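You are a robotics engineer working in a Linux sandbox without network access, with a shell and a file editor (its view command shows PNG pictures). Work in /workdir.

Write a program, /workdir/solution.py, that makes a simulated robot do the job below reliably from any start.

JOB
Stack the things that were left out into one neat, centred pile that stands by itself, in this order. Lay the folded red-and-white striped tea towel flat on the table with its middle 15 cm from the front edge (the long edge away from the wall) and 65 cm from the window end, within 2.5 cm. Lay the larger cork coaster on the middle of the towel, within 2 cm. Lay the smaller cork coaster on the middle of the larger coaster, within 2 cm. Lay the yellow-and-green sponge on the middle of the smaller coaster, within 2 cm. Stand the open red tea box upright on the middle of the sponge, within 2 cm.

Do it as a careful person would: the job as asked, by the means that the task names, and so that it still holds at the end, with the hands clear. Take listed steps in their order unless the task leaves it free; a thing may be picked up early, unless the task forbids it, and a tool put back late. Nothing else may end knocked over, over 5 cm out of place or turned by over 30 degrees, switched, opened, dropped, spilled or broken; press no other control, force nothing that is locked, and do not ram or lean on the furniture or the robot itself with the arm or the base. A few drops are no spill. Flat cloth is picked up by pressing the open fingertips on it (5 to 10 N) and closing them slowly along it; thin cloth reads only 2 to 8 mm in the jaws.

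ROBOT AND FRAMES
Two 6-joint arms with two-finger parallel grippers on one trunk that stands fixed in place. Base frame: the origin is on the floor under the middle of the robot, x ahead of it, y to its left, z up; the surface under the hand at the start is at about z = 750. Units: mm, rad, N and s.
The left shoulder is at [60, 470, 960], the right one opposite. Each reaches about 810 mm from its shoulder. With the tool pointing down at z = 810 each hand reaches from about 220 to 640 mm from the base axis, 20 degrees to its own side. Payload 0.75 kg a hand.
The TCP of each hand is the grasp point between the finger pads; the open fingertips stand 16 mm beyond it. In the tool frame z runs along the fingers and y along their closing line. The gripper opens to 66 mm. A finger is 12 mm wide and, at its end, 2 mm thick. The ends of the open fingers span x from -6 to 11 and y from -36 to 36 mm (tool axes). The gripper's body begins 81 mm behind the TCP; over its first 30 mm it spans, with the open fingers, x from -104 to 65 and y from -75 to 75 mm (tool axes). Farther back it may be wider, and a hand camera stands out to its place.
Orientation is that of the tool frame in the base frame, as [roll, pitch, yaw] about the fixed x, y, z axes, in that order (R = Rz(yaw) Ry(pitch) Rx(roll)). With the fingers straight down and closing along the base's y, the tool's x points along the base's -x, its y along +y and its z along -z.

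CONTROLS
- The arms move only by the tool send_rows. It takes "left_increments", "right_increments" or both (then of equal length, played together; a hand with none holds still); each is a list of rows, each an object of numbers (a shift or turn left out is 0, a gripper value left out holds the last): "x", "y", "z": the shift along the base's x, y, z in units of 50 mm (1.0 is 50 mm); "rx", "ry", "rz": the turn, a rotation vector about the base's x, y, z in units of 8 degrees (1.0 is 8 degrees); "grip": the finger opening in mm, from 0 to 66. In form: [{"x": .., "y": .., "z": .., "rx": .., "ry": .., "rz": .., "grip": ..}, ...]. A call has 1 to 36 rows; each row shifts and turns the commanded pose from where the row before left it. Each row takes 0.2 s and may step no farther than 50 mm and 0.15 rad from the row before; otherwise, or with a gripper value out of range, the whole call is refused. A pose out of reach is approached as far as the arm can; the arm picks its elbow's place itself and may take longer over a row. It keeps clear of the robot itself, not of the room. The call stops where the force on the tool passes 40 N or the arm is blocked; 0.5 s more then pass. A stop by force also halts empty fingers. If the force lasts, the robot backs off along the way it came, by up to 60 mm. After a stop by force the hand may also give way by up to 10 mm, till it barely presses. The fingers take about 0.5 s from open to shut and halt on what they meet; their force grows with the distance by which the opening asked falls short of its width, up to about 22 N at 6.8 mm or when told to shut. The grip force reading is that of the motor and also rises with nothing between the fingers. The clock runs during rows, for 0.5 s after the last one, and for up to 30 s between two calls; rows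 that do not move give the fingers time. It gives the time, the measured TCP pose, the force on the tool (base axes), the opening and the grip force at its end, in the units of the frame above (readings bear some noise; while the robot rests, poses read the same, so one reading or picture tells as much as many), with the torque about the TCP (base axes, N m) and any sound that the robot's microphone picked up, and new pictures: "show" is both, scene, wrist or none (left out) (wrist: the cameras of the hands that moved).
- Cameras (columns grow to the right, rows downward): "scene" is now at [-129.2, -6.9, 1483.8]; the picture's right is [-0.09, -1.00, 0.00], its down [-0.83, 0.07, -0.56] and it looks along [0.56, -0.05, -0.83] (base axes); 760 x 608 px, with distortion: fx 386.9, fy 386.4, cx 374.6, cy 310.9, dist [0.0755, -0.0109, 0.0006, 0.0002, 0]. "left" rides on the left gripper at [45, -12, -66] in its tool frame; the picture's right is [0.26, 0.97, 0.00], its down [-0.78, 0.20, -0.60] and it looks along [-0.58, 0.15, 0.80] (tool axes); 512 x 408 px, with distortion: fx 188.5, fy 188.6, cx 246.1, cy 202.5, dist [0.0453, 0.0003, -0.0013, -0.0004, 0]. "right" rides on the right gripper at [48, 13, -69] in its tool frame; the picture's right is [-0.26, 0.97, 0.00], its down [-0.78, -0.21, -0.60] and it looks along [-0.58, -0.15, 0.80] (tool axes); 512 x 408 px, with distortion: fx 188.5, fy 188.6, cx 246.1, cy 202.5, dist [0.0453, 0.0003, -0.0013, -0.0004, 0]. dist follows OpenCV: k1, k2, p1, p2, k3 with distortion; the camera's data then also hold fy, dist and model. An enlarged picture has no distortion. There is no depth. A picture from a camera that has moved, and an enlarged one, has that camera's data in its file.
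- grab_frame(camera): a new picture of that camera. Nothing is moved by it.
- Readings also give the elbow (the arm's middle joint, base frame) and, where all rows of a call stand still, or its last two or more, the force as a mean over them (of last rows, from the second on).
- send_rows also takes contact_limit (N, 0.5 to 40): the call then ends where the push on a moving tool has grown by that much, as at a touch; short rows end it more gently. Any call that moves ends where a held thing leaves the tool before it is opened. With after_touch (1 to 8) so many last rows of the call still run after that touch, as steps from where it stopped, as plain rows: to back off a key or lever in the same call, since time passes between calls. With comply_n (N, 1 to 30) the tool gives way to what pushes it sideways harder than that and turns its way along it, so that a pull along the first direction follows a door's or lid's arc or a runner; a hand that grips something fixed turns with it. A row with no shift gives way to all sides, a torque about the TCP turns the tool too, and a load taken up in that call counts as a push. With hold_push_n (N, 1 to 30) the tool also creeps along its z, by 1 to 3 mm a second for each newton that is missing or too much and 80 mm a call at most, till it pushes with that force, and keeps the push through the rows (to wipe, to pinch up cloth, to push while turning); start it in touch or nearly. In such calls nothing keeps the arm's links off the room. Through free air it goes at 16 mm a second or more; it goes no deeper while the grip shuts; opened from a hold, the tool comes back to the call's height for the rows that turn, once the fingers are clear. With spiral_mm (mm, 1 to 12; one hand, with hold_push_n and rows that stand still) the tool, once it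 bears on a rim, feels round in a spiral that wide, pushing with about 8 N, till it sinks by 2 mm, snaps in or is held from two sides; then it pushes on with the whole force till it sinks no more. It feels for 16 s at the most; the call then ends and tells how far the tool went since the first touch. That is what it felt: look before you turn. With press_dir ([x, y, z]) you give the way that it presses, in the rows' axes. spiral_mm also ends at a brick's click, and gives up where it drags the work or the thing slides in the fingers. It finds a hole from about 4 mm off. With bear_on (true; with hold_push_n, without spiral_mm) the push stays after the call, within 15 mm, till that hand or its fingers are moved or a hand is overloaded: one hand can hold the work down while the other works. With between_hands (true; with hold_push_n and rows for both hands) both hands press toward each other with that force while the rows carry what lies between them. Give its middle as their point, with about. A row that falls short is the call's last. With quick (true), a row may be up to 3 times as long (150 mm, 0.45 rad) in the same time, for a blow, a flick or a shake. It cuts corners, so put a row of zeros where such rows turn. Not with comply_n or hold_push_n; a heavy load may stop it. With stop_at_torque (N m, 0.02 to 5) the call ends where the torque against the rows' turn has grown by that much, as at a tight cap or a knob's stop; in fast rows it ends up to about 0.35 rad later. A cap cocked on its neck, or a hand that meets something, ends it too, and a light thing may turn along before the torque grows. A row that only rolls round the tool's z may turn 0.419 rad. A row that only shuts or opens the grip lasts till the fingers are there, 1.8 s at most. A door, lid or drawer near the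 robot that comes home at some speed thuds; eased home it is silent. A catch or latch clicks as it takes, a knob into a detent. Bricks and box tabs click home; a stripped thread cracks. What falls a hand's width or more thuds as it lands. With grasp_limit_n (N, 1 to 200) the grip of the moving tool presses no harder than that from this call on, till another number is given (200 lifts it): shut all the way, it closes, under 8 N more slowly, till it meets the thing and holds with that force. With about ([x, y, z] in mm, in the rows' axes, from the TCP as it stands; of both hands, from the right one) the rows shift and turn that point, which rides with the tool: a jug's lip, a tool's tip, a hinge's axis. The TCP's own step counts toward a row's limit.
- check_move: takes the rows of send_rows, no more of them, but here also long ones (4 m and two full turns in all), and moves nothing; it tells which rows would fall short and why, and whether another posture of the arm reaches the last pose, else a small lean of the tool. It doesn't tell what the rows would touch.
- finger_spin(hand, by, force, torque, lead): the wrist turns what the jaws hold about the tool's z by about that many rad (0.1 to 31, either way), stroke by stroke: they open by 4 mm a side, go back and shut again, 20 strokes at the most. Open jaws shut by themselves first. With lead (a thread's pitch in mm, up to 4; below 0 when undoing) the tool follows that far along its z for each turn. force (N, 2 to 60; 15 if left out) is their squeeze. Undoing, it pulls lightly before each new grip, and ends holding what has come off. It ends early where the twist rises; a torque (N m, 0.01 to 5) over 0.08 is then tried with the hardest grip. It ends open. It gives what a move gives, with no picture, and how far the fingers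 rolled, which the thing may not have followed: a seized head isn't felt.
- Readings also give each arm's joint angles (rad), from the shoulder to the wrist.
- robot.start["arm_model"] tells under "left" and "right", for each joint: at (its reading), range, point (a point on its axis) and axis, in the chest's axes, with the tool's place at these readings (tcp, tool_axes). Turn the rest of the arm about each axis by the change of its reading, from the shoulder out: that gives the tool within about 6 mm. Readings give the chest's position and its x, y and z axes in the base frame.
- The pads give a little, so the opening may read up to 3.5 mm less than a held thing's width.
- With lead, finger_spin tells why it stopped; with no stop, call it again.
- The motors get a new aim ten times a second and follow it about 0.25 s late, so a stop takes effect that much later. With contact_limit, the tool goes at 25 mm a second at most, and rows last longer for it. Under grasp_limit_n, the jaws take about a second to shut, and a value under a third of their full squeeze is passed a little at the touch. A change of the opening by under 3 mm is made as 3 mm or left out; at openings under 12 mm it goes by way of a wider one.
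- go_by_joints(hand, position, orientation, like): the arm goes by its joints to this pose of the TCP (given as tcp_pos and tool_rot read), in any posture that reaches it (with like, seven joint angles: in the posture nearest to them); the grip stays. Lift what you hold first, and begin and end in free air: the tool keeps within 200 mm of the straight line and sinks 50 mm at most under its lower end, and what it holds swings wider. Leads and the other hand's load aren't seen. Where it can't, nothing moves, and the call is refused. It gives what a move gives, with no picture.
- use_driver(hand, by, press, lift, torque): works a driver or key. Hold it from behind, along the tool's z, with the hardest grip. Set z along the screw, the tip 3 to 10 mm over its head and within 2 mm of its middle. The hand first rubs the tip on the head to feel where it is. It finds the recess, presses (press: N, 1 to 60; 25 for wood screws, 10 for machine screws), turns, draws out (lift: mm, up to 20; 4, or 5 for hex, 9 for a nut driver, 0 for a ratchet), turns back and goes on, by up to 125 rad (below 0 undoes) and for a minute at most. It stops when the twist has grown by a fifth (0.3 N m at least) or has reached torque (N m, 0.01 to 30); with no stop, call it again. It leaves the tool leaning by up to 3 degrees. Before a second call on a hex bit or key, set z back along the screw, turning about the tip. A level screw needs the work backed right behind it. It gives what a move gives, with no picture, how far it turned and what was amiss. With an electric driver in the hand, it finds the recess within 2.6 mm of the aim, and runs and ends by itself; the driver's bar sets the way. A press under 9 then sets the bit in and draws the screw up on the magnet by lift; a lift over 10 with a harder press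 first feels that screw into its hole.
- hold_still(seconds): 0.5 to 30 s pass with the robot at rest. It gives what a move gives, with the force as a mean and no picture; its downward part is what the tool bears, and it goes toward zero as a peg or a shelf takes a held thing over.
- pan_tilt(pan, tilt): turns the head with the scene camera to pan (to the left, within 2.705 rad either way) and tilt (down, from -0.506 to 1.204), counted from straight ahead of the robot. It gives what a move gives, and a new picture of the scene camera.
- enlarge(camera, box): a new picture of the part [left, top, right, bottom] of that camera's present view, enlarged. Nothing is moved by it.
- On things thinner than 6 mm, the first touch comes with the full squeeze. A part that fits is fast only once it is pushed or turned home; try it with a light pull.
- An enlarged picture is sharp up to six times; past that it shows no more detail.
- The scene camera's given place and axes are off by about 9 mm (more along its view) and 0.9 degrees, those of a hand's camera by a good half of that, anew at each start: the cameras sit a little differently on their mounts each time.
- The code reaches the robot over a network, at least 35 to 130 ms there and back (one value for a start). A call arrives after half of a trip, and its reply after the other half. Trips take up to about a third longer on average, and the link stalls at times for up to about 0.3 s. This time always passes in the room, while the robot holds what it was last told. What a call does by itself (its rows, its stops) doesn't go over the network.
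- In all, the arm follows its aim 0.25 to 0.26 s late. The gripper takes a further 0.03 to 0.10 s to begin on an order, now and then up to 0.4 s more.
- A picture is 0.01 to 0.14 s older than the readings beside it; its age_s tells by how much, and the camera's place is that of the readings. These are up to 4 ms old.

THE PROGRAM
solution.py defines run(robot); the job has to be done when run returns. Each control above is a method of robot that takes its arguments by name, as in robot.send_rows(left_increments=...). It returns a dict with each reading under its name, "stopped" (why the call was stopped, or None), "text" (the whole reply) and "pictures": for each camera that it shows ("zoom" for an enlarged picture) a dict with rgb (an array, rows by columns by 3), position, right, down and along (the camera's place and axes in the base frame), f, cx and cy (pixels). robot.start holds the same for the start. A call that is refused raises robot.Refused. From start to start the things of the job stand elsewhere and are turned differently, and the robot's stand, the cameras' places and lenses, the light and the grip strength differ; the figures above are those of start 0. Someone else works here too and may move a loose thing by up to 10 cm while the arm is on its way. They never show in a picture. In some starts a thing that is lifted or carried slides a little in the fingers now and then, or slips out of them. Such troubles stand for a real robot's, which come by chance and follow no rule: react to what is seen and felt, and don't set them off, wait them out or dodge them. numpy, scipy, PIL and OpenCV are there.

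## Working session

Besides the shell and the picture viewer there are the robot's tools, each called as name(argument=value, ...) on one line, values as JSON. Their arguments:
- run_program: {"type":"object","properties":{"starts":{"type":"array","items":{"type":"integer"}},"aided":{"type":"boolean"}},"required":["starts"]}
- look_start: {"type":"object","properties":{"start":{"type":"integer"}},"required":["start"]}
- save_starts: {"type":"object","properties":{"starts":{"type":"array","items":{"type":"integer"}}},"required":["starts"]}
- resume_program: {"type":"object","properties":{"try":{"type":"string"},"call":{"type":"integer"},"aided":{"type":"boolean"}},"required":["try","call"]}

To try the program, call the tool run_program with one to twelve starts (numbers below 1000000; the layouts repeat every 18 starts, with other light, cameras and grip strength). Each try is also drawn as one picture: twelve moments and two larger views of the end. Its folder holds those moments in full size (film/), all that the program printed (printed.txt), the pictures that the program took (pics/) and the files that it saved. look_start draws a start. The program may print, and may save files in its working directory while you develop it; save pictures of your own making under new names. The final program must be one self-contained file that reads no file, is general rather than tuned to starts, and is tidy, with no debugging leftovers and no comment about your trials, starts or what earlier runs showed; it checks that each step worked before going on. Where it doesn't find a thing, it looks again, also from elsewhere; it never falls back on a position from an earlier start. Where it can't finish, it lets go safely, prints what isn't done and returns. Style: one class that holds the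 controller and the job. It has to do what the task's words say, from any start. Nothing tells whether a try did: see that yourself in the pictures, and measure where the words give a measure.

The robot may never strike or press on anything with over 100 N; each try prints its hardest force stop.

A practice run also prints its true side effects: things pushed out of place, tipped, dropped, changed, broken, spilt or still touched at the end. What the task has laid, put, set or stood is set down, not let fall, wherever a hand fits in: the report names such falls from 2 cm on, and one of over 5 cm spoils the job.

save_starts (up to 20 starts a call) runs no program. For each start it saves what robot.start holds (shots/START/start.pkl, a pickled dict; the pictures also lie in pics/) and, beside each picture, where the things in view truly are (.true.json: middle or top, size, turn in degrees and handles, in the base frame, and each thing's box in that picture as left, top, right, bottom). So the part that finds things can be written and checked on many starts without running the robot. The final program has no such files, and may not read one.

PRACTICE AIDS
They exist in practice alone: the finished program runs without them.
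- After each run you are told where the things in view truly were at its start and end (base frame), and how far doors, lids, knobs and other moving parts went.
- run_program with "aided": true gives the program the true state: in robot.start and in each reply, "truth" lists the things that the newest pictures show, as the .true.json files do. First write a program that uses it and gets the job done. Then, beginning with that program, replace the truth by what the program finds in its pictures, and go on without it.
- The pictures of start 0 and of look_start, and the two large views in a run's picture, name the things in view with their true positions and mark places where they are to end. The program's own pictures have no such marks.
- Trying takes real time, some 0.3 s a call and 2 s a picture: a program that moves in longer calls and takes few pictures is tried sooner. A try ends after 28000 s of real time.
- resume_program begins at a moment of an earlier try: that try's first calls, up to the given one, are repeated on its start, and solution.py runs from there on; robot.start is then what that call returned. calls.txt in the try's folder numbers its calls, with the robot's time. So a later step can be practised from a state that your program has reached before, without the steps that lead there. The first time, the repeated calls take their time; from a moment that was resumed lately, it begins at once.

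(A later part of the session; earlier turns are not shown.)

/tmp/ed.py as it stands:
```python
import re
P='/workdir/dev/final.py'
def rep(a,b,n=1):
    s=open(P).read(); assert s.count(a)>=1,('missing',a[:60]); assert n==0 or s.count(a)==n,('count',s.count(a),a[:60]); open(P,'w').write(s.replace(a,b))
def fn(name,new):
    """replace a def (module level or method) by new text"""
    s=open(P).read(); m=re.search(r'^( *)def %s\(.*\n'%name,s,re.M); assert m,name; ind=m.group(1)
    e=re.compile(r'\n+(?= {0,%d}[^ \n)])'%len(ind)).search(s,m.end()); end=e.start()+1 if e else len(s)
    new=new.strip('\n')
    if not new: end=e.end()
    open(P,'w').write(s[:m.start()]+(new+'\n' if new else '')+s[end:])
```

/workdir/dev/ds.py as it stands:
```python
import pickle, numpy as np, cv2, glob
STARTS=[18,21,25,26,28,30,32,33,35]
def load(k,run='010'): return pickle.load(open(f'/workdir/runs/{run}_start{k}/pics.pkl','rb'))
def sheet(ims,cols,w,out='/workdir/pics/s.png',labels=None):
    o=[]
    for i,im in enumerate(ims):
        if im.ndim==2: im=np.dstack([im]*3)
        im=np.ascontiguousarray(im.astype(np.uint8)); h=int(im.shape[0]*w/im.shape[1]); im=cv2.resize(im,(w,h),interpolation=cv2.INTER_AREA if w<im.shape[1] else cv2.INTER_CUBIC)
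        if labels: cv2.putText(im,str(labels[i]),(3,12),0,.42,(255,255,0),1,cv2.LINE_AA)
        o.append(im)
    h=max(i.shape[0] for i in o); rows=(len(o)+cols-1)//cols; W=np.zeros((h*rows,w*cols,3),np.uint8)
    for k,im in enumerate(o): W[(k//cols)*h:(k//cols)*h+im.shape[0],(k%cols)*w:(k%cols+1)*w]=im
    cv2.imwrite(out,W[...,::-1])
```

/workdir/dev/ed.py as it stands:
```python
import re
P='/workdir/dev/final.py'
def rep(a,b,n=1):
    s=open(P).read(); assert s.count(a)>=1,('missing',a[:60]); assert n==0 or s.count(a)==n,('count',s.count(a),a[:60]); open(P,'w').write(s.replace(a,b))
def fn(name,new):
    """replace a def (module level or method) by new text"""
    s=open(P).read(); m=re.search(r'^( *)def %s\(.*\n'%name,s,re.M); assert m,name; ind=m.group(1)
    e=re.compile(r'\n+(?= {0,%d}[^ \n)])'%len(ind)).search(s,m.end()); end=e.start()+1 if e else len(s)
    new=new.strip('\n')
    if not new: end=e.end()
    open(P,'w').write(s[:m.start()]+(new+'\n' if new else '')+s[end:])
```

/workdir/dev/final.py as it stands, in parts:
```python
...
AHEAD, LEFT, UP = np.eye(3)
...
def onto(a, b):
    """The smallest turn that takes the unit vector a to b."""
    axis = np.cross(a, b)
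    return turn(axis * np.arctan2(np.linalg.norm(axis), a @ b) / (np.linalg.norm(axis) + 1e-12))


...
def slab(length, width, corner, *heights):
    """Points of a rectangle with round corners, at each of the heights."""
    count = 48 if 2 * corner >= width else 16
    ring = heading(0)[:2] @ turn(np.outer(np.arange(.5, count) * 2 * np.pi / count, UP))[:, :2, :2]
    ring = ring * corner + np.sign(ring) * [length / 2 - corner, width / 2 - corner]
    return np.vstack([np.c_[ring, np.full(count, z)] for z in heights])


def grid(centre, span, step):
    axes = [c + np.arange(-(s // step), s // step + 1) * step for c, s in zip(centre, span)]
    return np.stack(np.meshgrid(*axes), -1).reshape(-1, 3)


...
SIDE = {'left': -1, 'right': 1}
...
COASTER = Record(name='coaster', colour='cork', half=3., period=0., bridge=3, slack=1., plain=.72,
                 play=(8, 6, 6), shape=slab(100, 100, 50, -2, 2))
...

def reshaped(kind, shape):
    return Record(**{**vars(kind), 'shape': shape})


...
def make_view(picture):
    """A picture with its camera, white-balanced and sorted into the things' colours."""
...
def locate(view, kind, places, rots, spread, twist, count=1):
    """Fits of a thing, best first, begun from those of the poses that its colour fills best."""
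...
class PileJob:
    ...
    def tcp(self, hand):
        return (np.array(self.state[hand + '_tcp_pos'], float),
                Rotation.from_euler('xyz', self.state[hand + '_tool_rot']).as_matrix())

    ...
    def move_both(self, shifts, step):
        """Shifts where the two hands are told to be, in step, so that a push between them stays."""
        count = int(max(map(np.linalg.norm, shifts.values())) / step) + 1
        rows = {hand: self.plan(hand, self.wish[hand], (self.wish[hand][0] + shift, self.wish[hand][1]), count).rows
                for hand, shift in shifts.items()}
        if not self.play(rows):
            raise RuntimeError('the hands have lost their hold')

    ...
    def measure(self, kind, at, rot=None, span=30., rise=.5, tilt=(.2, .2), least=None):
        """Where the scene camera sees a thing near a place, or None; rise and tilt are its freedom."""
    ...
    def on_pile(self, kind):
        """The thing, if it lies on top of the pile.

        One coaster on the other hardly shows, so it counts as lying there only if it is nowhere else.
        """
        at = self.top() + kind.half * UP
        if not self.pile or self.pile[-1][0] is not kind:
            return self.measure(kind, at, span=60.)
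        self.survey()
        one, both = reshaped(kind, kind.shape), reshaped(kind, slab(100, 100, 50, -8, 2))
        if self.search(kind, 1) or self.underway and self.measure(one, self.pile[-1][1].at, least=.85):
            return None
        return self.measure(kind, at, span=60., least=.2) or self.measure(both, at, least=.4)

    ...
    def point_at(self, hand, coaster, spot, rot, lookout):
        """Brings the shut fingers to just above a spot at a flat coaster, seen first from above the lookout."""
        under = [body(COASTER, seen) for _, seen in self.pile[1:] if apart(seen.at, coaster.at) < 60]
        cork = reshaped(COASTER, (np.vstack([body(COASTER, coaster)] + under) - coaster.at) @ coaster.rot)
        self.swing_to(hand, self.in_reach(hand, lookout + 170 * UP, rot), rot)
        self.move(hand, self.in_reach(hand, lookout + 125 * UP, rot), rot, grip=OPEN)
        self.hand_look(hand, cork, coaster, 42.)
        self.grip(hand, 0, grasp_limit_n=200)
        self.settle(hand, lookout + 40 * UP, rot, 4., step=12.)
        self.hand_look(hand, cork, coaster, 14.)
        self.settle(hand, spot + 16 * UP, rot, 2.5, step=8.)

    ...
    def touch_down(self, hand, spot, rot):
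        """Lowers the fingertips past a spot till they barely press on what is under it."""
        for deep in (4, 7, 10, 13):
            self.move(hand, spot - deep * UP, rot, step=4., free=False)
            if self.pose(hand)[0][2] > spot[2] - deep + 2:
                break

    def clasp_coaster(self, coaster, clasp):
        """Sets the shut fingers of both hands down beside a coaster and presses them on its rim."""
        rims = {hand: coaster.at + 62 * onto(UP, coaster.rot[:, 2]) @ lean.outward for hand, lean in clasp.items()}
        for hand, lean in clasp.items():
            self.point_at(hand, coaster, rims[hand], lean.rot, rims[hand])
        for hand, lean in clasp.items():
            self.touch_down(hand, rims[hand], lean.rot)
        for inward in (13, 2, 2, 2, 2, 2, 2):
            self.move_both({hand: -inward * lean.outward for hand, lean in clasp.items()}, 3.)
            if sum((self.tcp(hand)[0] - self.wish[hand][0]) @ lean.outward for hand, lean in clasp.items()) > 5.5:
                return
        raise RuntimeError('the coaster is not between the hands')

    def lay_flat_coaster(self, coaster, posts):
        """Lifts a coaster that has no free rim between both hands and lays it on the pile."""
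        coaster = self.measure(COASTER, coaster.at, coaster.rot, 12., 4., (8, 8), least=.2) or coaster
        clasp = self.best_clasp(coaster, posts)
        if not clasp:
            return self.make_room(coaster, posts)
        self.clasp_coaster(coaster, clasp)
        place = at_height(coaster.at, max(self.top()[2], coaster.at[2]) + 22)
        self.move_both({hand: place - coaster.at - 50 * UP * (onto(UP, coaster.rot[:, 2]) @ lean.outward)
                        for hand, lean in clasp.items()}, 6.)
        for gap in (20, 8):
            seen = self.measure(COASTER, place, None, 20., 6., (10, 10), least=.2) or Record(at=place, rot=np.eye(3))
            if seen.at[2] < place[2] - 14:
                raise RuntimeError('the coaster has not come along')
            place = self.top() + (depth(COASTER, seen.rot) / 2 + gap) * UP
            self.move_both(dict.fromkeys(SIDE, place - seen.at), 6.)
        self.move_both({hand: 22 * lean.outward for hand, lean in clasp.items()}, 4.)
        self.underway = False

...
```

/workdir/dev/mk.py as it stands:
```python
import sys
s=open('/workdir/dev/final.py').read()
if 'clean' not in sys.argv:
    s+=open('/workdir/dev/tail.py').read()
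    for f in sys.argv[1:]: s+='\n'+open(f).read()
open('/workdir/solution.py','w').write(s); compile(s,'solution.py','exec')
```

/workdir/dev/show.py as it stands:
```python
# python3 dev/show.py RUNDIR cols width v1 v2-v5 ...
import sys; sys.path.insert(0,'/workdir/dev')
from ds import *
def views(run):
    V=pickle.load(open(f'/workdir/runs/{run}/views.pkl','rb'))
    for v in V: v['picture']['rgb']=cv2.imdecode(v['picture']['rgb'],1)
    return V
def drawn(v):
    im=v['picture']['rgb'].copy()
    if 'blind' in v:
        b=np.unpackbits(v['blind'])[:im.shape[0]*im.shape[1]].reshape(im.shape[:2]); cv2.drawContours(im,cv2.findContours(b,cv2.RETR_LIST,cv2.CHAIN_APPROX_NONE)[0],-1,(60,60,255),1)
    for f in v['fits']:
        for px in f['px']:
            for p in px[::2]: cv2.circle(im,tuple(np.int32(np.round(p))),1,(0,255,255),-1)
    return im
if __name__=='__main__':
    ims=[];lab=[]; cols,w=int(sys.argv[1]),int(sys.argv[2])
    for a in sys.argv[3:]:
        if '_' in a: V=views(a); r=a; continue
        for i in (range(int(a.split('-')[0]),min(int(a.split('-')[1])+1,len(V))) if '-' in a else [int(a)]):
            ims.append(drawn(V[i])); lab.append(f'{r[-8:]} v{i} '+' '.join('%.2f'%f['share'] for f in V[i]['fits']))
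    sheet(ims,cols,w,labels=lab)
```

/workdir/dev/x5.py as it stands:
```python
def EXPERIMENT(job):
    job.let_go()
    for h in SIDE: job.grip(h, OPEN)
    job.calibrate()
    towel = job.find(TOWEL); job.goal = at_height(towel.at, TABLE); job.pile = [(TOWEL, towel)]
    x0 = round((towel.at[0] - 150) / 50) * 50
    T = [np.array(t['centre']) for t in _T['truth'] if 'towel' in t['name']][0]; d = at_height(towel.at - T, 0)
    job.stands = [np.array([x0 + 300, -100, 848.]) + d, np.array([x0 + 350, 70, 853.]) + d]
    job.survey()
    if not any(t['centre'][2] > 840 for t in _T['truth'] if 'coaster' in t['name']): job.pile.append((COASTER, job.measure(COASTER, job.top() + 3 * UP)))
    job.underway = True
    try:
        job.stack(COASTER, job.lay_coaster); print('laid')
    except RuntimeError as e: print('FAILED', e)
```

```bash
cd /workdir; for r in runs/025* runs/027* runs/033* runs/04[0-6]*; do echo "--- $r"; grep -E "both|measure coaster" $r/log.txt | awk '/both/{f=3} f>0{print; if($0!~/both/) f--}' | cut -c1-170 | head -24; done 2>/dev/null | head -150
```

```text
--- runs/025_start11
 #27 both l [415.6 123.2 769.3] [-0.3 -1.3 1.4] F [12. -10. -8.]
 #27 both r [415.5 0.4 765.9] [-0.5 -0.2 2. ] F [11. 12. -8.]
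 #28 both l [421.2 113.5 768. ] [5.2 6.9 0.1] F [-15. 20. 8.]
 #28 both r [418.2 15.1 764.1] [2.3 -3.3 0.3] F [-14. -21. 6.]
 #29 both l [423.6 112.7 785.7] [7.5 6.1 -0.2] F [6. 1. -9.]
 #29 both r [419. 14.7 777.4] [3.1 -3.6 -4.4] F [2. -2. -10.]
 v13 measure coaster exp [415.9 62.5 785.7] <[414. 69.4 785.3] yaw 1 tilt 2.8 sup 0.96 sh 0.58> TRUE [427.0, 61.0, 783.0] yaw -79.0 tilt 3
 #31 both l [347.6 98.2 784.4] [4.7 4.4 -0.8] F [14. -6. -6.]
 #31 both r [344.2 -0.9 776.1] [1.4 -6.6 -5. ] F [12. 11. -8.]
 v14 measure coaster exp [340.9 56.7 784.6] <[339.5 54.2 783.5] yaw 1 tilt 2.9 sup 0.96 sh 0.60> TRUE [352.0, 46.0, 782.0] yaw -78.0 tilt 3
 #33 both l [348.3 102. 774.7] [4.1 5.6 -1.6] F [4. 3. 6.]
 #33 both r [346.7 2.7 767.1] [2.5 -5.4 -5. ] F [-8. -21. 6.]
 v15 measure coaster exp [340.9 56.7 774.6] <[341.1 58. 773.6] yaw 2 tilt 2.3 sup 0.96 sh 0.60> TRUE [353.0, 50.0, 772.0] yaw -77.0 tilt 3
 #35 both l [344.8 114.9 778.1] [0.5 -1.4 1.7] F [12. -12. -7.]
 #35 both r [343.1 -11.7 773. ] [-1.1 0. 0.8] F [8. 16. -7.]
 v16 measure coaster exp [340.9 56.7 769.6] <[340.7 57.2 769.6] yaw 0 tilt 0.1 sup 0.98 sh 0.98> TRUE [352.0, 49.0, 770.0] yaw -79.0 tilt 0
--- runs/027_start25
 #73 both l [399.8 114.7 764.5] [-0.1 -1. 3.7] F [7. -5. -5.]
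 #73 both r [369.3 -0.3 767.3] [1.4 3.6 3.7] F [2. 2. -8.]
 #74 both l [400.9 105.1 761.9] [6.1 8.7 1.2] F [-16. 22. 9.]
 #74 both r [377.4 8.5 764.3] [4.4 -6.4 0.9] F [-12. -26. 12.]
 #75 both l [401.6 105.4 778.5] [6.8 9. -2.8] F [0. 9. -10.]
 #75 both r [376.3 9.1 777.6] [3.4 -5.8 -5.7] F [2. -2. -11.]
 v33 measure coaster exp [383.8 55.8 789. ] <[385.6 56. 789. ] yaw 4 tilt 1.6 sup 0.97 sh 0.41> TRUE [405.0, 54.0, 781.0] yaw -74.0 tilt 2
 #77 both l [397.1 97.5 780.1] [5.8 8.4 -2.3] F [-14. 20. 4.]
 #77 both r [372.2 1.4 778.1] [2.7 -6.1 -6.3] F [8. 10. -10.]
 v34 measure coaster exp [382.1 48.5 790.1] <[381.2 48.1 790.4] yaw 13 tilt 2.1 sup 1.00 sh 0.43> TRUE [400.0, 46.0, 783.0] yaw -74.0 tilt 3
 #79 both l [398.9 97.5 769.5] [6.7 8. -1. ] F [-10. 15. 6.]
 #79 both r [373.6 1.3 769. ] [3.2 -6.6 -3.6] F [-11. -21. 7.]
 #80 both l [398.9 109.7 770.4] [1. -0.7 -0.2] F [16. -12. -6.]
 #80 both r [364.7 -11.7 773.6] [0. 1.3 0.9] F [9. 16. -9.]
 v36 measure coaster exp [382.1 48.5 769.7] <[385.5 48.1 769.6] yaw 3 tilt 0.1 sup 0.99 sh 0.99> TRUE [399.0, 45.0, 770.0] yaw -75.0 tilt 0
 v39 measure coaster exp [598.9 75.5 843.4] <[588.5 73.1 850.8] yaw -2 tilt 0.0 sup 1.00 sh 1.00> TRUE [600.0, 70.0, 853.0] yaw -90.0 tilt 0
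 v45 measure coaster exp [863.3 -174.7 807.5] None TRUE [574.0, -14.0, 753.0] yaw 122.0 tilt 0
--- runs/027_start28
--- runs/027_start54
 #78 both l [491.3 63.6 752.3] [1.8 1.3 1. ] F [15. -10. -9.]
 #78 both r [405. -26. 768.6] [1.2 -0.5 3.1] F [8. 15. -9.]
 #79 both l [485.4 59.2 752.5] [9.9 10.9 1.2] F [20. -5. -2.]
 #79 both r [416.3 -12.9 766.5] [-1.7 -1.6 1.1] F [-15. -23. 10.]
 #80 both l [484.6 57.4 798.1] [9.1 9.2 1.4] F [7. 3. -8.]
 #80 both r [416.5 -15.8 788.8] [-1.4 -4.3 -6.5] F [4. 11. -10.]
 v38 measure coaster exp [446.6 18.4 799.9] <[449.7 18.8 800.2] yaw 10 tilt 6.1 sup 0.88 sh 0.30> TRUE [458.0, 24.0, 798.0] yaw -98.0 tilt 8
 #82 both l [382.4 84.8 792.8] [10.5 9. 2.1] F [17. -4. -6.]
 #82 both r [308.5 14.7 782.8] [-5.7 -1.5 -6.5] F [1. 12. -11.]
 v39 measure coaster exp [346. 46.4 794.2] <[342.9 48.3 796. ] yaw 9 tilt 7.8 sup 1.00 sh 0.40> TRUE [352.0, 53.0, 794.0] yaw -101.0 tilt 9
 #84 both l [385.8 83.6 777.2] [10.8 9.8 -1.1] F [-3. 12. 6.]
 #84 both r [310.7 13.5 771.4] [-6.5 -0.8 -5.6] F [-6. -0. 6.]
 #85 both l [390.4 91. 777.2] [0.1 1.6 -1.1] F [-11. 7. 4.]
 #85 both r [301.7 1.4 777.6] [-0.2 2.5 0.4] F [5. 15. -8.]
 v41 measure coaster exp [351.4 52.2 769.8] <[347.4 45.9 769.9] yaw -1 tilt 0.0 sup 0.96 sh 0.96> TRUE [355.0, 51.0, 770.0] yaw -98.0 tilt 0
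 v44 measure coaster exp [832.9 -180.5 804.1] None TRUE [530.0, 93.0, 799.0] yaw -91.0 tilt 84
 v45 measure coaster exp [527.4 -466.3 798. ] None TRUE [355.0, 51.0, 770.0] yaw -98.0 tilt 0
--- runs/027_start55
 #70 both l [393.2 131.5 761.4] [0.6 -0.7 3.3] F [7. -7. -8.]
 #70 both r [394.5 11. 763.3] [1.9 2.7 3.3] F [4. 2. -9.]
 #71 both l [399.2 122.3 758.8] [6.5 9.9 0.8] F [-13. 21. 11.]
 #71 both r [396.4 21.2 760.8] [3.9 -6.7 0.9] F [-18. -30. 11.]
 #72 both l [399.8 122.4 778.2] [7. 10.1 -2.2] F [3. 7. -3.]
 #72 both r [397.6 20.8 775.2] [5. -7.1 -6.2] F [8. 0. -10.]
 v30 measure coaster exp [392.5 70.2 789.4] <[395.6 70.7 784.3] yaw -11 tilt 2.1 sup 0.99 sh 0.70> TRUE [395.0, 68.0, 783.0] yaw -81.0 tilt 3
 #74 both l [404.8 106.2 783.6] [6.7 9.9 -3.3] F [-13. 19. 4.]
 #74 both r [402. 5.2 782. ] [4. -6.6 -6. ] F [16. 12. -7.]
 v31 measure coaster exp [401. 54.6 790.8] <[401.3 55.3 789.7] yaw -11 tilt 1.7 sup 1.00 sh 0.71> TRUE [400.0, 53.0, 789.0] yaw -82.0 tilt 2
 #76 both l [402.9 106.1 773.3] [5.1 10.4 -2.4] F [2. 9. 6.]
 #76 both r [401.8 4.6 772.8] [4.1 -6.6 -4. ] F [1. -4. 6.]
 #77 both l [398.8 118. 777.4] [1. 0.6 1.6] F [13. -11. -7.]
 #77 both r [397.1 -8.2 777.6] [-0.6 2.3 0.7] F [15. 17. -7.]
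 v33 measure coaster exp [404.6 49.3 770. ] <[395.4 53.6 769.7] yaw -2 tilt 0.1 sup 0.99 sh 0.99> TRUE [394.0, 51.0, 770.0] yaw -81.0 tilt 0
 v36 measure coaster exp [616.1 75.7 841.8] <[603.7 73. 850.7] yaw -1 tilt 0.1 sup 0.99 sh 0.99> TRUE [600.0, 70.0, 853.0] yaw -90.0 tilt 0
 v42 measure coaster exp [531.6 83.9 821.9] None TRUE [548.0, 83.0, 799.0] yaw -83.0 tilt 79
--- runs/027_start58
 #70 both l [402.9 104.4 764.8] [4.6 -3.4 4.2] F [8. -7. -9.]
 #70 both r [399.3 -15.4 766.8] [1.2 0.6 4.1] F [-5. -3. -6.]
 #71 both l [404.4 96.2 760.7] [6.2 8.1 0.2] F [-12. 21. 8.]
 #71 both r [401.5 -3.3 763.4] [3.4 -7. 0.8] F [-19. -31. 10.]
 #72 both l [405. 95.8 779.5] [6.8 7.7 -2.5] F [-1. 9. -10.]
 #72 both r [403.3 -3.6 777. ] [5.2 -7.3 -6.1] F [4. -2. -11.]
 v31 measure coaster exp [398.1 45.9 789.2] <[405.1 45.4 786.3] yaw 1 tilt 2.7 sup 0.98 sh 0.67> TRUE [405.0, 56.0, 783.0] yaw -78.0 tilt 3
 #74 both l [395.9 87.1 784.6] [5.9 7. -2.2] F [10. -1. -9.]
 #74 both r [394.3 -12.5 782. ] [4.4 -8.2 -5.9] F [17. 14. -7.]
 v32 measure coaster exp [396.9 37.4 791.1] <[398.5 36.9 787.8] yaw 9 tilt 2.7 sup 1.00 sh 0.69> TRUE [396.0, 47.0, 788.0] yaw -78.0 tilt 3
 #76 both l [393.6 87.1 776.4] [5.3 6.5 -1.6] F [4. 4. 7.]
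 #76 both r [393.8 -12.7 775.5] [5.5 -9. -3.6] F [5. -1. 6.]
 #77 both l [389.3 100.4 781.3] [0.9 -2. 3.2] F [13. -12. -7.]
 #77 both r [388. -25.8 778.4] [-0.3 -0.3 -0.8] F [15. 17. -7.]
 v34 measure coaster exp [405.3 29.9 769.3] <[391.6 37.5 769.2] yaw 0 tilt 0.1 sup 0.99 sh 0.99> TRUE [389.0, 48.0, 770.0] yaw -79.0 tilt 0
 v35 measure coaster exp [391.6 37.5 769.2] <[392.2 37.6 768.5] yaw -0 tilt 0.5 sup 0.99 sh 0.99> TRUE [389.0, 48.0, 770.0] yaw -79.0 tilt 0
 v42 measure coaster exp [392.2 37.6 768.5] <[392.2 37.6 768.5] yaw -0 tilt 0.4 sup 1.00 sh 0.93> TRUE [389.0, 48.0, 770.0] yaw -79.0 tilt 0
 #106 both l [392.3 101.4 761.1] [0. 1.8 2.8] F [8. -6. -5.]
 #106 both r [394.5 -23.9 766.5] [2.2 0.5 4.3] F [10. 14. -6.]
 #107 both l [400.9 88.4 760.4] [8.5 8.7 2.2] F [-14. 23. 10.]
 #107 both r [398.7 -10.4 763.5] [6.4 -5.9 1.4] F [-13. -26. 10.]
 #108 both l [399.1 86.9 778.1] [6.7 7.2 -0.8] F [-1. 8. -9.]
 #108 both r [397.8 -12. 775.1] [5.7 -7.3 -6.8] F [-1. -10. -12.]
 v43 measure coaster exp [392.2 37.6 788.7] <[394.1 36.2 785.4] yaw 12 tilt 3.5 sup 0.93 sh 0.52> TRUE [395.0, 47.0, 780.0] yaw -81.0 tilt 4
--- runs/027_start9
 #72 both l [504.9 73.6 763. ] [0.1 -0.9 2.3] F [21. -15. -6.]
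 #72 both r [504.7 -49.5 754.3] [-0. 0. -0.5] F [-13. -9. 7.]
 #73 both l [509.7 63.8 761.6] [4.9 9.1 1. ] F [-22. 23. 7.]
 #73 both r [510.5 -36.6 753.2] [5.7 -7.1 -1.6] F [-17. -20. 7.]
 #74 both l [509.6 63.8 778. ] [4.8 9. -3.8] F [-2. 7. -8.]
 #74 both r [511.1 -37. 773.2] [6.3 -7.4 -2.3] F [16. 8. -10.]
 v30 measure coaster exp [504.8 12.5 788.8] <[504.9 12.9 788.2] yaw -1 tilt 1.6 sup 0.99 sh 0.58> TRUE [501.0, 9.0, 786.0] yaw -81.0 tilt 1
 #76 both l [457.7 99.7 781.5] [4.4 7.8 -2. ] F [18. -6. -6.]
 #76 both r [460.9 -2.2 772.6] [7.5 -9.6 -4.6] F [16. 10. -9.]
 v31 measure coaster exp [453.4 50.1 789.8] <[453.5 48.9 789.9] yaw 6 tilt 0.3 sup 0.97 sh 0.56> TRUE [450.0, 45.0, 788.0] yaw -81.0 tilt 1
 #78 both l [458.9 102.2 768.9] [5.7 9.1 -1.4] F [4. 4. 5.]
 #78 both r [463. 0.4 765.8] [9.6 -8.3 1.7] F [-13. -24. 10.]
 #79 both l [453.4 112.6 771.4] [0.2 -2.2 1. ] F [16. -11. -7.]
 #79 both r [454.5 -11.9 768.9] [1.3 1.2 4.8] F [12. 16. -7.]
 v33 measure coaster exp [456.6 44.1 769. ] <[452.3 48.7 769. ] yaw -1 tilt 0.1 sup 0.98 sh 0.98> TRUE [447.0, 44.0, 770.0] yaw -81.0 tilt 0
 v36 measure coaster exp [675.1 77.9 838.4] <[657.6 74.6 851.1] yaw -2 tilt 0.1 sup 1.00 sh 1.00> TRUE [650.0, 70.0, 853.0] yaw -90.0 tilt 0
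 v42 measure coaster exp [641.9 -455.7 799.8] None TRUE [447.0, 44.0, 770.0] yaw -81.0 tilt 0
 #140 both l [557.9 164.5 747.5] [-0.2 2. 0.8] F [24. -10. -7.]
 #140 both r [470.6 78.4 768.9] [0.2 -0.7 1.2] F [4. 6. -8.]
!! move_both RuntimeError('an arm was stopped (stopped in row 9 (right hand): the force on the tool passed its limit at 40 N (the readings are from after the stop); the c
 v62 measure coaster exp [641.1 -454.9 800.9] None TRUE [449.0, 46.0, 770.0] yaw -81.0 tilt 0
 v63 measure coaster exp [641.1 -454.9 800.9] None TRUE [449.0, 46.0, 770.0] yaw -81.0 tilt 0
 v64 measure coaster exp [470.6 117.6 809. ] None TRUE [510.0, 125.0, 766.0] yaw -139.0 tilt 15
 #181 both l [550.7 182. 744. ] [0.3 0. 1. ] F [28. -12. -6.]
--- runs/033_start75
 #75 both l [248.1 169.9 766.1] [4.4 -4.7 4.7] F [2. -5. -7.]
 #75 both r [244. 52. 768.3] [0.5 1. 4.2] F [7. 14. -7.]
 #76 both l [246.3 162.4 763. ] [2.7 0.6 1.7] F [-6. 18. 13.]
 #76 both r [245.5 60.8 765.4] [2. -3. 1.4] F [-7. -22. 8.]
 #77 both l [246.6 161.2 762.6] [3. 2.4 1.3] F [-7. 21. 15.]
 #77 both r [246.1 61.9 765. ] [2.6 -4.8 1. ] F [-9. -28. 11.]
!! move_both RuntimeError('an arm was stopped (stopped in row 4 (right hand): the force on the tool passed its limit at 40 N (the readings are from after the stop); the c
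 v34 measure coaster exp [290.5 100.2 769.3] <[251.1 116.1 769.3] yaw -4 tilt 0.0 sup 0.87 sh 0.87> TRUE [258.0, 128.0, 770.0] yaw -53.0 tilt 0
 v37 measure coaster exp [251.1 116.1 769.3] <[251. 116.1 769.5] yaw -19 tilt 0.5 sup 0.86 sh 0.86> TRUE [258.0, 128.0, 770.0] yaw -53.0 tilt 0
 #107 both l [252.1 176.3 764.6] [1. -1.6 4. ] F [4. -5. -6.]
 #107 both r [252.7 54. 767.6] [1.7 -0.1 3.8] F [6. 10. -7.]
 #108 both l [254. 166.1 762.8] [2.9 1.1 2.3] F [-6. 17. 12.]
 #108 both r [253.8 65.3 765.6] [2.9 -1.7 1.9] F [-9. -24. 8.]
 #109 both l [254.3 165.5 761.6] [3.3 3.5 1.1] F [-8. 25. 19.]
 #109 both r [254.2 65.3 764.6] [3.3 -4.6 0.9] F [-10. -31. 10.]
 #110 both l [252.6 165.4 780.9] [1.7 3.2 -2.1] F [1. 5. -10.]
 #110 both r [255.7 65.3 781.3] [4.7 -4.6 -3.9] F [2. -6. -9.]
 v42 measure coaster exp [251. 116.1 791.5] None TRUE [261.0, 127.0, 784.0] yaw -50.0 tilt 1
 #112 both l [292.3 148.7 776.8] [1.8 2.5 -1.9] F [-10. 14. 4.]
 #112 both r [293.6 49.5 776.4] [3.2 -4.4 -4.6] F [-12. -23. 2.]
 v43 measure coaster exp [290.5 100.2 787.3] <[290. 98.1 785.3] yaw -2 tilt 0.9 sup 0.98 sh 0.51> TRUE [300.0, 111.0, 779.0] yaw -51.0 tilt 2
 #114 both l [291.2 151.5 766.1] [0.3 3.1 -3. ] F [-0. 5. 6.]
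 #114 both r [295.5 52.2 769.2] [4.6 -3.9 -2.2] F [-10. -22. 6.]
 #115 both l [291.7 169.1 769.4] [0.8 -1.1 0.2] F [9. -10. -8.]
--- runs/040_start54
--- runs/041_start28
--- runs/042_start25
```

```bash
cd /workdir/dev; cat > /tmp/e.py <<'EOF'
from ed import *
fn('clasp_coaster', '''
    def clasp_coaster(self, coaster, clasp):
        """Sets the shut fingers of both hands down beside a coaster and moves them in till its rim halts them."""
        rims = {hand: coaster.at + 62 * onto(UP, coaster.rot[:, 2]) @ lean.outward for hand, lean in clasp.items()}
        for hand, lean in clasp.items():
            self.point_at(hand, coaster, rims[hand], lean.rot, rims[hand])
        for hand, lean in clasp.items():
            self.touch_down(hand, rims[hand], lean.rot)
        lag = np.inf
        for inward in [10] + [2] * 8:
            self.move_both({hand: -inward * lean.outward for hand, lean in clasp.items()}, 3.)
            before, lag = lag, sum((self.tcp(hand)[0] - self.wish[hand][0]) @ clasp[hand].outward for hand in SIDE)
            if lag > max(5.5, before + 2):
                return
        raise RuntimeError('the coaster is not between the hands')
''')
rep("if seen.at[2] < place[2] - 14:", "if np.linalg.norm(seen.at - place) > 15:")
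EOF
PYTHONPATH=. python3 /tmp/e.py; python3 mk.py x5.py
```

```text
(no output)
```

resume_program(try="027_start9", call=105, aided=true)

```text
start 9: the program ran to its end; ended at 337 s after 467 calls; force stops 0; side effects: none; picture: runs/048_start9/film.png
truly, at the start (base frame, mm): folded tea towel middle [412.0, 314.0, 758.0], turned -76.0 degrees; table top [680.0, 150.0, 750.0], turned -90.0 degrees; coaster middle [600.0, -100.0, 848.0], turned -90.0 degrees; coaster middle [650.0, 70.0, 853.0], turned -90.0 degrees; sponge middle [581.0, 247.0, 766.0]; tea box middle [335.0, -327.0, 789.0], turned -90.0 degrees; mug middle [610.0, -82.0, 797.0], turned 90.0 degrees; milk jug middle [668.0, 70.0, 800.0], turned 0.0 degrees; blue ice cream ball middle [663.0, -220.0, 779.0], turned -10.0 degrees; green ice cream ball middle [681.0, -188.0, 779.0], turned -50.0 degrees; blue ice cream ball middle [680.0, -208.0, 767.0], turned 110.0 degrees
truly, at the end (base frame, mm): folded tea towel middle [453.0, 43.0, 758.0], turned -91.0 degrees; table top [680.0, 150.0, 750.0], turned -90.0 degrees; coaster middle [470.0, 48.0, 770.0], turned -85.0 degrees; coaster middle [467.0, 42.0, 776.0], turned -97.0 degrees; sponge middle [581.0, 247.0, 766.0]; tea box middle [335.0, -327.0, 789.0], turned -90.0 degrees; window handle middle [296.0, -699.0, 1287.0], turned to 0.0 degrees (shut 0.0, open 90.0); mug middle [620.0, 445.0, 797.0], turned 110.0 degrees; tall glass middle [640.0, 550.0, 825.0], turned -90.0 degrees
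truly, parts that move: window handle turns from 0 (shut) to 90 (open) degrees: 0 at the start, 0 to 0 on the way, 0 at the end
Looking again, as the coaster is not to be seen.
Looking again, as the coaster is not to be seen.
Looking again, as the coaster is not to be seen.
Looking again, as the coaster is not to be seen.
Looking again, as the coaster is not to be seen.
Looking again, as the coaster is not to be seen.
Looking again, as the coaster is not to be seen.
Looking again, as the coaster is not to be seen.
FAILED the coaster does not come to its place
```

```bash
cd /workdir; grep -vE " move | grip |swing_to" runs/048_start9/log.txt | cut -c1-200 | sed -n 14,75p
```

```text
 measure_fallen <[183.9 -220.1 884.8] yaw 80 tilt 90.0 sup 0.57 sh 0.57> -> None
 v18 measure coaster exp [450.7 91.5 836.9] <[548.1 105.1 762.2] yaw -147 tilt 100.6 sup 0.99 sh 0.84> TRUE [468.0, 45.0, 770.0] yaw -86.0 tilt 0
 v19 measure coaster exp [450.7 91.5 836.9] <[547.9 105. 762.4] yaw -35 tilt 100.6 sup 0.99 sh 0.84> TRUE [468.0, 45.0, 770.0] yaw -86.0 tilt 0
 measure_fallen <[450.7 91.5 836.9] yaw 6 tilt 41.8 sup 0.52 sh 0.52> -> None
 v21 measure coaster exp [216.9 -381.1 819.5] None TRUE [468.0, 45.0, 770.0] yaw -86.0 tilt 0
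 v22 measure coaster exp [216.9 -381.1 819.5] None TRUE [468.0, 45.0, 770.0] yaw -86.0 tilt 0
 measure_fallen <[216.9 -381.1 819.5] yaw -32 tilt 86.7 sup 0.86 sh 0.86> -> None
 v23 measure coaster exp [739.3 340.1 829.3] None TRUE [543.0, 101.0, 766.0] yaw -94.0 tilt 15
 v24 measure coaster exp [739.3 340.1 829.3] None TRUE [543.0, 101.0, 766.0] yaw -94.0 tilt 15
 measure_fallen <[739.3 340.1 829.3] yaw 3 tilt 76.8 sup 0.65 sh 0.65> -> None
 v25 measure coaster exp [180.3 -217.2 892. ] None TRUE [468.0, 45.0, 770.0] yaw -86.0 tilt 0
 v26 measure coaster exp [180.3 -217.2 892. ] None TRUE [468.0, 45.0, 770.0] yaw -86.0 tilt 0
 measure_fallen <[180.3 -217.2 892. ] yaw 134 tilt 91.1 sup 0.59 sh 0.59> -> None
 v27 measure coaster exp [455.1 92.6 832.9] <[548.1 105.1 762.3] yaw 132 tilt 100.6 sup 0.99 sh 0.85> TRUE [468.0, 45.0, 770.0] yaw -86.0 tilt 0
 v28 measure coaster exp [455.1 92.6 832.9] <[550. 105.4 763.6] yaw -150 tilt 14.6 sup 1.00 sh 0.86> TRUE [468.0, 45.0, 770.0] yaw -86.0 tilt 0
 measure_fallen <[455.1 92.6 832.9] yaw 6 tilt 40.2 sup 0.50 sh 0.50> -> [550. 105.4 763.6] n [24.5 6.1 96.8] hover 1
== lay_coaster <[550. 105.4 763.6] yaw -150 tilt 14.6 sup 1.00 sh 0.86>
 v30 measure tea box exp [342.3 -324.2 788.9] <[340.5 -324.2 789. ] yaw 90 tilt 0.1 sup 0.87 sh 0.87> TRUE [335.0, -327.0, 789.0] yaw -90.0 tilt 0
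== lay_flat_coaster <[550. 105.4 763.6] yaw -150 tilt 14.6 sup 1.00 sh 0.86>
 v31 measure coaster exp [550. 105.4 763.6] <[550.9 105.7 762.5] yaw -135 tilt 14.6 sup 0.99 sh 0.86> TRUE [543.0, 101.0, 766.0] yaw -94.0 tilt 15
== clasp_coaster <[550.9 105.7 762.5] yaw -135 tilt 14.6 sup 0.99 sh 0.86> l out [0.3 1. ] z [-9.7 -36.2 -92.7] w 12 r out [-0.3 -1. ] z [47. 42.3 -77.5] w 12
== point_at left <[550.9 105.7 762.5] yaw -135 tilt 14.6 sup 0.99 sh 0.86> [566. 165.3 754.9]
 v32 look coaster off [-7.4 -5.5 3.1] skew [-1.5 0.3 0.4] sup 0.84 sh 0.84 mount 0.66 [0.3 1.1 6. ]
 v33 look coaster off [-7.5 -3.8 2. ] skew [-0.7 -0.3 0.2] sup 0.79 sh 0.63 mount 0.66 [0.3 1.1 6. ]
== point_at right <[550.9 105.7 762.5] yaw -135 tilt 14.6 sup 0.99 sh 0.86> [535.8 46. 770.2]
 v34 look coaster off [-3.4 -12.4 0.7] skew [-0.9 -2.9 0.4] sup 0.94 sh 0.60 mount 0.66 [5.5 2.4 0.9]
 v35 look coaster off [0.7 -13.1 0. ] skew [-1.9 -3.6 0.7] sup 0.83 sh 0.65 mount 0.66 [5.5 2.4 0.9]
 #52 both l [565.2 157.4 748.8] [1.6 1.7 1. ] F [-11. 8. 4.]
 #52 both r [538.6 54.6 767.1] [0.1 -1.1 1. ] F [-16. -22. 6.]
 #53 both l [565.1 154.7 748.9] [2.1 0.9 1.1] F [-25. 13. 4.]
 #53 both r [539.1 56.4 767.4] [0.1 -1.2 1.3] F [-17. -21. 6.]
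 #54 both l [565. 154.5 748.9] [2.5 2.7 1.1] F [-18. 10. 5.]
 #54 both r [539.4 56.8 767. ] [-0. -2.6 0.9] F [-20. -22. 6.]
 #55 both l [565.3 154.3 788.5] [2.8 2.5 2.5] F [-2. 2. -6.]
 #55 both r [540.1 56.7 789.6] [0.6 -2.8 -2.4] F [16. 17. -10.]
 v36 measure coaster exp [550.9 105.7 794.6] <[554. 104.5 794.2] yaw 1 tilt 11.9 sup 1.00 sh 0.49> TRUE [547.0, 100.0, 796.0] yaw -93.0 tilt 13
 #57 both l [486.6 101.1 790.5] [4.7 4.7 -0.1] F [22. -10. -5.]
 #57 both r [461.8 1.5 794.8] [2.9 -2.6 -1.8] F [14. 13. -9.]
 v37 measure coaster exp [473.4 49. 798.7] <[471.1 50.7 799.3] yaw 2 tilt 10.1 sup 1.00 sh 0.22> TRUE [468.0, 47.0, 800.0] yaw -94.0 tilt 13
 #59 both l [489.1 98.8 777. ] [4.9 4.1 -0.2] F [-11. 12. 4.]
 #59 both r [463.1 -0.2 783.1] [1.9 -2.6 -0.1] F [-2. -4. 6.]
 #60 both l [492.6 117. 779.1] [2.7 1.2 1.8] F [19. -13. -6.]
 #60 both r [456. -17.5 784.8] [0.5 1.3 1.5] F [12. 15. -8.]
== let_go
 v38 measure tea towel exp [456.4 44.7 758.1] <[458.3 46.9 757.5] yaw -1 tilt 0.2 sup 1.00 sh 0.94> TRUE [453.0, 43.0, 758.0] yaw -91.0 tilt 0
 v40 measure coaster exp [640.7 -456.1 800.4] None TRUE [467.0, 42.0, 776.0] yaw -97.0 tilt 0
 v41 measure coaster exp [231.5 -359.3 835.3] None TRUE [467.0, 42.0, 776.0] yaw -97.0 tilt 0
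 v42 measure coaster exp [202.2 -255.1 816.8] None TRUE [467.0, 42.0, 776.0] yaw -97.0 tilt 0
 v43 measure coaster exp [473.4 49. 775.6] None TRUE [470.0, 48.0, 770.0] yaw -85.0 tilt 0
 v44 measure coaster exp [473.4 49. 775.6] None TRUE [470.0, 48.0, 770.0] yaw -85.0 tilt 0
 v46 measure coaster exp [636.6 -453.8 804.3] None TRUE [467.0, 42.0, 776.0] yaw -97.0 tilt 0
 v47 measure coaster exp [231.2 -359.1 836.6] None TRUE [467.0, 42.0, 776.0] yaw -97.0 tilt 0
 v49 measure coaster exp [216.2 -380.7 820.6] None TRUE [467.0, 42.0, 776.0] yaw -97.0 tilt 0
 v50 measure coaster exp [216.2 -380.7 820.6] None TRUE [467.0, 42.0, 776.0] yaw -97.0 tilt 0
 measure_fallen <[216.2 -380.7 820.6] yaw -34 tilt 86.8 sup 0.86 sh 0.86> -> None
 v51 measure coaster exp [739. 340.1 829.2] None TRUE [470.0, 48.0, 770.0] yaw -85.0 tilt 0
 v52 measure coaster exp [739. 340.1 829.2] None TRUE [470.0, 48.0, 770.0] yaw -85.0 tilt 0
 measure_fallen <[739. 340.1 829.2] yaw 3 tilt 77.0 sup 0.66 sh 0.66> -> None
 v53 measure coaster exp [184.4 -220.5 884. ] None TRUE [467.0, 42.0, 776.0] yaw -97.0 tilt 0
 v54 measure coaster exp [184.4 -220.5 884. ] None TRUE [467.0, 42.0, 776.0] yaw -97.0 tilt 0
 measure_fallen <[184.4 -220.5 884. ] yaw 84 tilt 90.2 sup 0.58 sh 0.58> -> None
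 v55 measure coaster exp [200.1 547. 854.6] None TRUE [470.0, 48.0, 770.0] yaw -85.0 tilt 0
```

```bash
cd /workdir; python3 dev/show.py 2 640 048_start9 43 44 
```

```text
(no output)
```

View /workdir/pics/s.png

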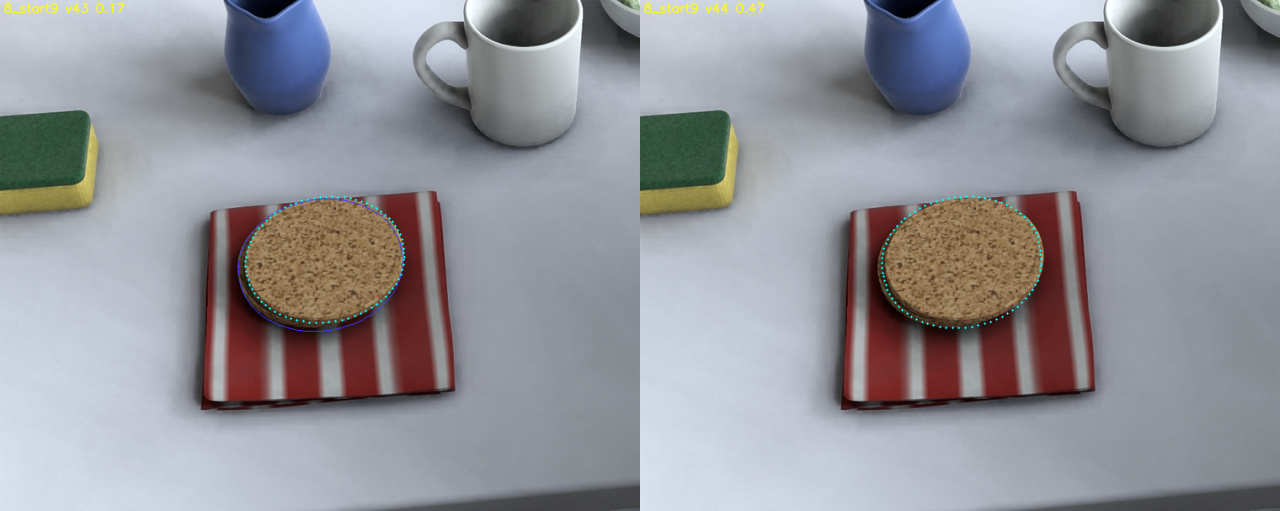

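```bash
cd /workdir/dev; cat > /tmp/e.py <<'EOF'
from ed import *
fn('reshaped', '''
def variant(kind, **changes):
    return Record(**{**vars(kind), **changes})
''')
rep("one, both = reshaped(kind, kind.shape), reshaped(kind, slab(100, 100, 50, -8, 2))",
    "one, both = variant(kind), variant(kind, shape=slab(100, 100, 50, -8, 2), slack=3.5)")
rep("or self.measure(both, at, least=.4)", "or self.measure(both, at, least=.5)")
rep("cork = reshaped(COASTER, (np", "cork = variant(COASTER, shape=(np")
EOF
PYTHONPATH=. python3 /tmp/e.py; grep -n "reshaped\|variant" final.py; cat ds.py | head -40
cat > /tmp/t.py <<'EOF'
import sys,glob,re,pickle; sys.path.insert(0,'/workdir/dev')
import numpy as np, cv2
import final as F
from show import views
for run in ['048_start9','047_start9','043_start25','044_start25']+[d.split('/')[-1] for d in sorted(glob.glob('/workdir/runs/0(28|29|30)*')+glob.glob('/workdir/runs/02[89]*')+glob.glob('/workdir/runs/030*'))]:
    try: V=views(run); L=open(f'/workdir/runs/{run}/log.txt').read().split('\n')
    except Exception as e: print(run,e); continue
    out=[]
    for l in L:
        m=re.match(r' v(\d+) measure coaster exp \[([^\]]*)\] (.*)',l)
        if m:
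            at=np.array(m.group(2).split(),float)
            if 773<at[2]<777.5 and abs(at[1]-50)<30:
                v=V[int(m.group(1))]; view=F.make_view(v['picture']); view.position,view.axes=v['cam']
                both=F.variant(F.COASTER,shape=F.slab(100,100,50,-8,2),slack=3.5)
                f=F.locate(view,both,F.grid(at,[30,30,0],4.),[np.eye(3)],[20,20,.5],[.2,.2,10])
                out.append('v%s %s -> %.2f %s'%(m.group(1),re.sub(r'.*(sh [\d.]+).*',r'\1',m.group(3))[:7],f[0].share,np.round(f[0].at-at)[:2]))
    print(run,out[:3])
EOF
python3 /tmp/t.py
```

```text
218:def variant(kind, **changes):
740:        one, both = variant(kind), variant(kind, shape=slab(100, 100, 50, -8, 2), slack=3.5)
952:        cork = variant(COASTER, shape=(np.vstack([body(COASTER, coaster)] + under) - coaster.at) @ coaster.rot)
import pickle, numpy as np, cv2, glob
STARTS=[18,21,25,26,28,30,32,33,35]
def load(k,run='010'): return pickle.load(open(f'/workdir/runs/{run}_start{k}/pics.pkl','rb'))
def sheet(ims,cols,w,out='/workdir/pics/s.png',labels=None):
    o=[]
    for i,im in enumerate(ims):
        if im.ndim==2: im=np.dstack([im]*3)
        im=np.ascontiguousarray(im.astype(np.uint8)); h=int(im.shape[0]*w/im.shape[1]); im=cv2.resize(im,(w,h),interpolation=cv2.INTER_AREA if w<im.shape[1] else cv2.INTER_CUBIC)
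        if labels: cv2.putText(im,str(labels[i]),(3,12),0,.42,(255,255,0),1,cv2.LINE_AA)
        o.append(im)
    h=max(i.shape[0] for i in o); rows=(len(o)+cols-1)//cols; W=np.zeros((h*rows,w*cols,3),np.uint8)
    for k,im in enumerate(o): W[(k//cols)*h:(k//cols)*h+im.shape[0],(k%cols)*w:(k%cols+1)*w]=im
    cv2.imwrite(out,W[...,::-1])
048_start9 ['v43 None TR -> 1.00 [ 0. -0.]', 'v44 None TR -> 1.00 [ 0. -0.]', 'v87 None TR -> 1.00 [-0. -0.]']
047_start9 ['v30 None TR -> 0.88 [-1.  2.]', 'v31 sh 0.56 -> 0.88 [-1.  2.]']
043_start25 [Errno 2] No such file or directory: '/workdir/runs/043_start25/views.pkl'
044_start25 ['v71 None TR -> 1.00 [-4.  0.]', 'v72 None TR -> 1.00 [-4.  0.]', 'v115 None TR -> 1.00 [-4.  0.]']
028_start65 ['v39 sh 0.40 -> 1.00 [ 2. -1.]']
028_start66 ['v38 sh 0.36 -> 1.00 [ 0. -1.]']
028_start67 ['v36 sh 0.42 -> 1.00 [ 2. -1.]']
028_start68 ['v36 sh 0.47 -> 0.75 [ 1. -1.]']
028_start69 ['v36 sh 0.39 -> 0.85 [ 2. -1.]']
028_start70 ['v35 sh 0.25 -> 0.99 [ 0. -1.]']
029_start69 ['v36 sh 0.34 -> 0.99 [ 1. -2.]']
029_start71 ['v36 sh 0.42 -> 1.00 [ 2. -1.]']
029_start72 ['v40 sh 0.43 -> 0.90 [ 1. -2.]']
029_start73 ['v36 sh 0.38 -> 1.00 [ 1. -3.]']
029_start81 ['v35 sh 0.44 -> 1.00 [ 2. -2.]']
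029_start82 ['v35 sh 0.52 -> 0.65 [ 10. -17.]', 'v36 sh 0.50 -> 0.65 [1. 1.]', 'v43 None  -> 0.69 [-10.  17.]']
030_start74 ['v36 sh 0.35 -> 0.99 [ 1. -1.]']
030_start75 []
030_start76 ['v45 sh 0.38 -> 1.00 [ 2. -2.]']
030_start82 ['v35 sh 0.42 -> 0.99 [ 2. -1.]']
```

```bash
cd /workdir/dev; python3 mk.py
```

```text
(no output)
```

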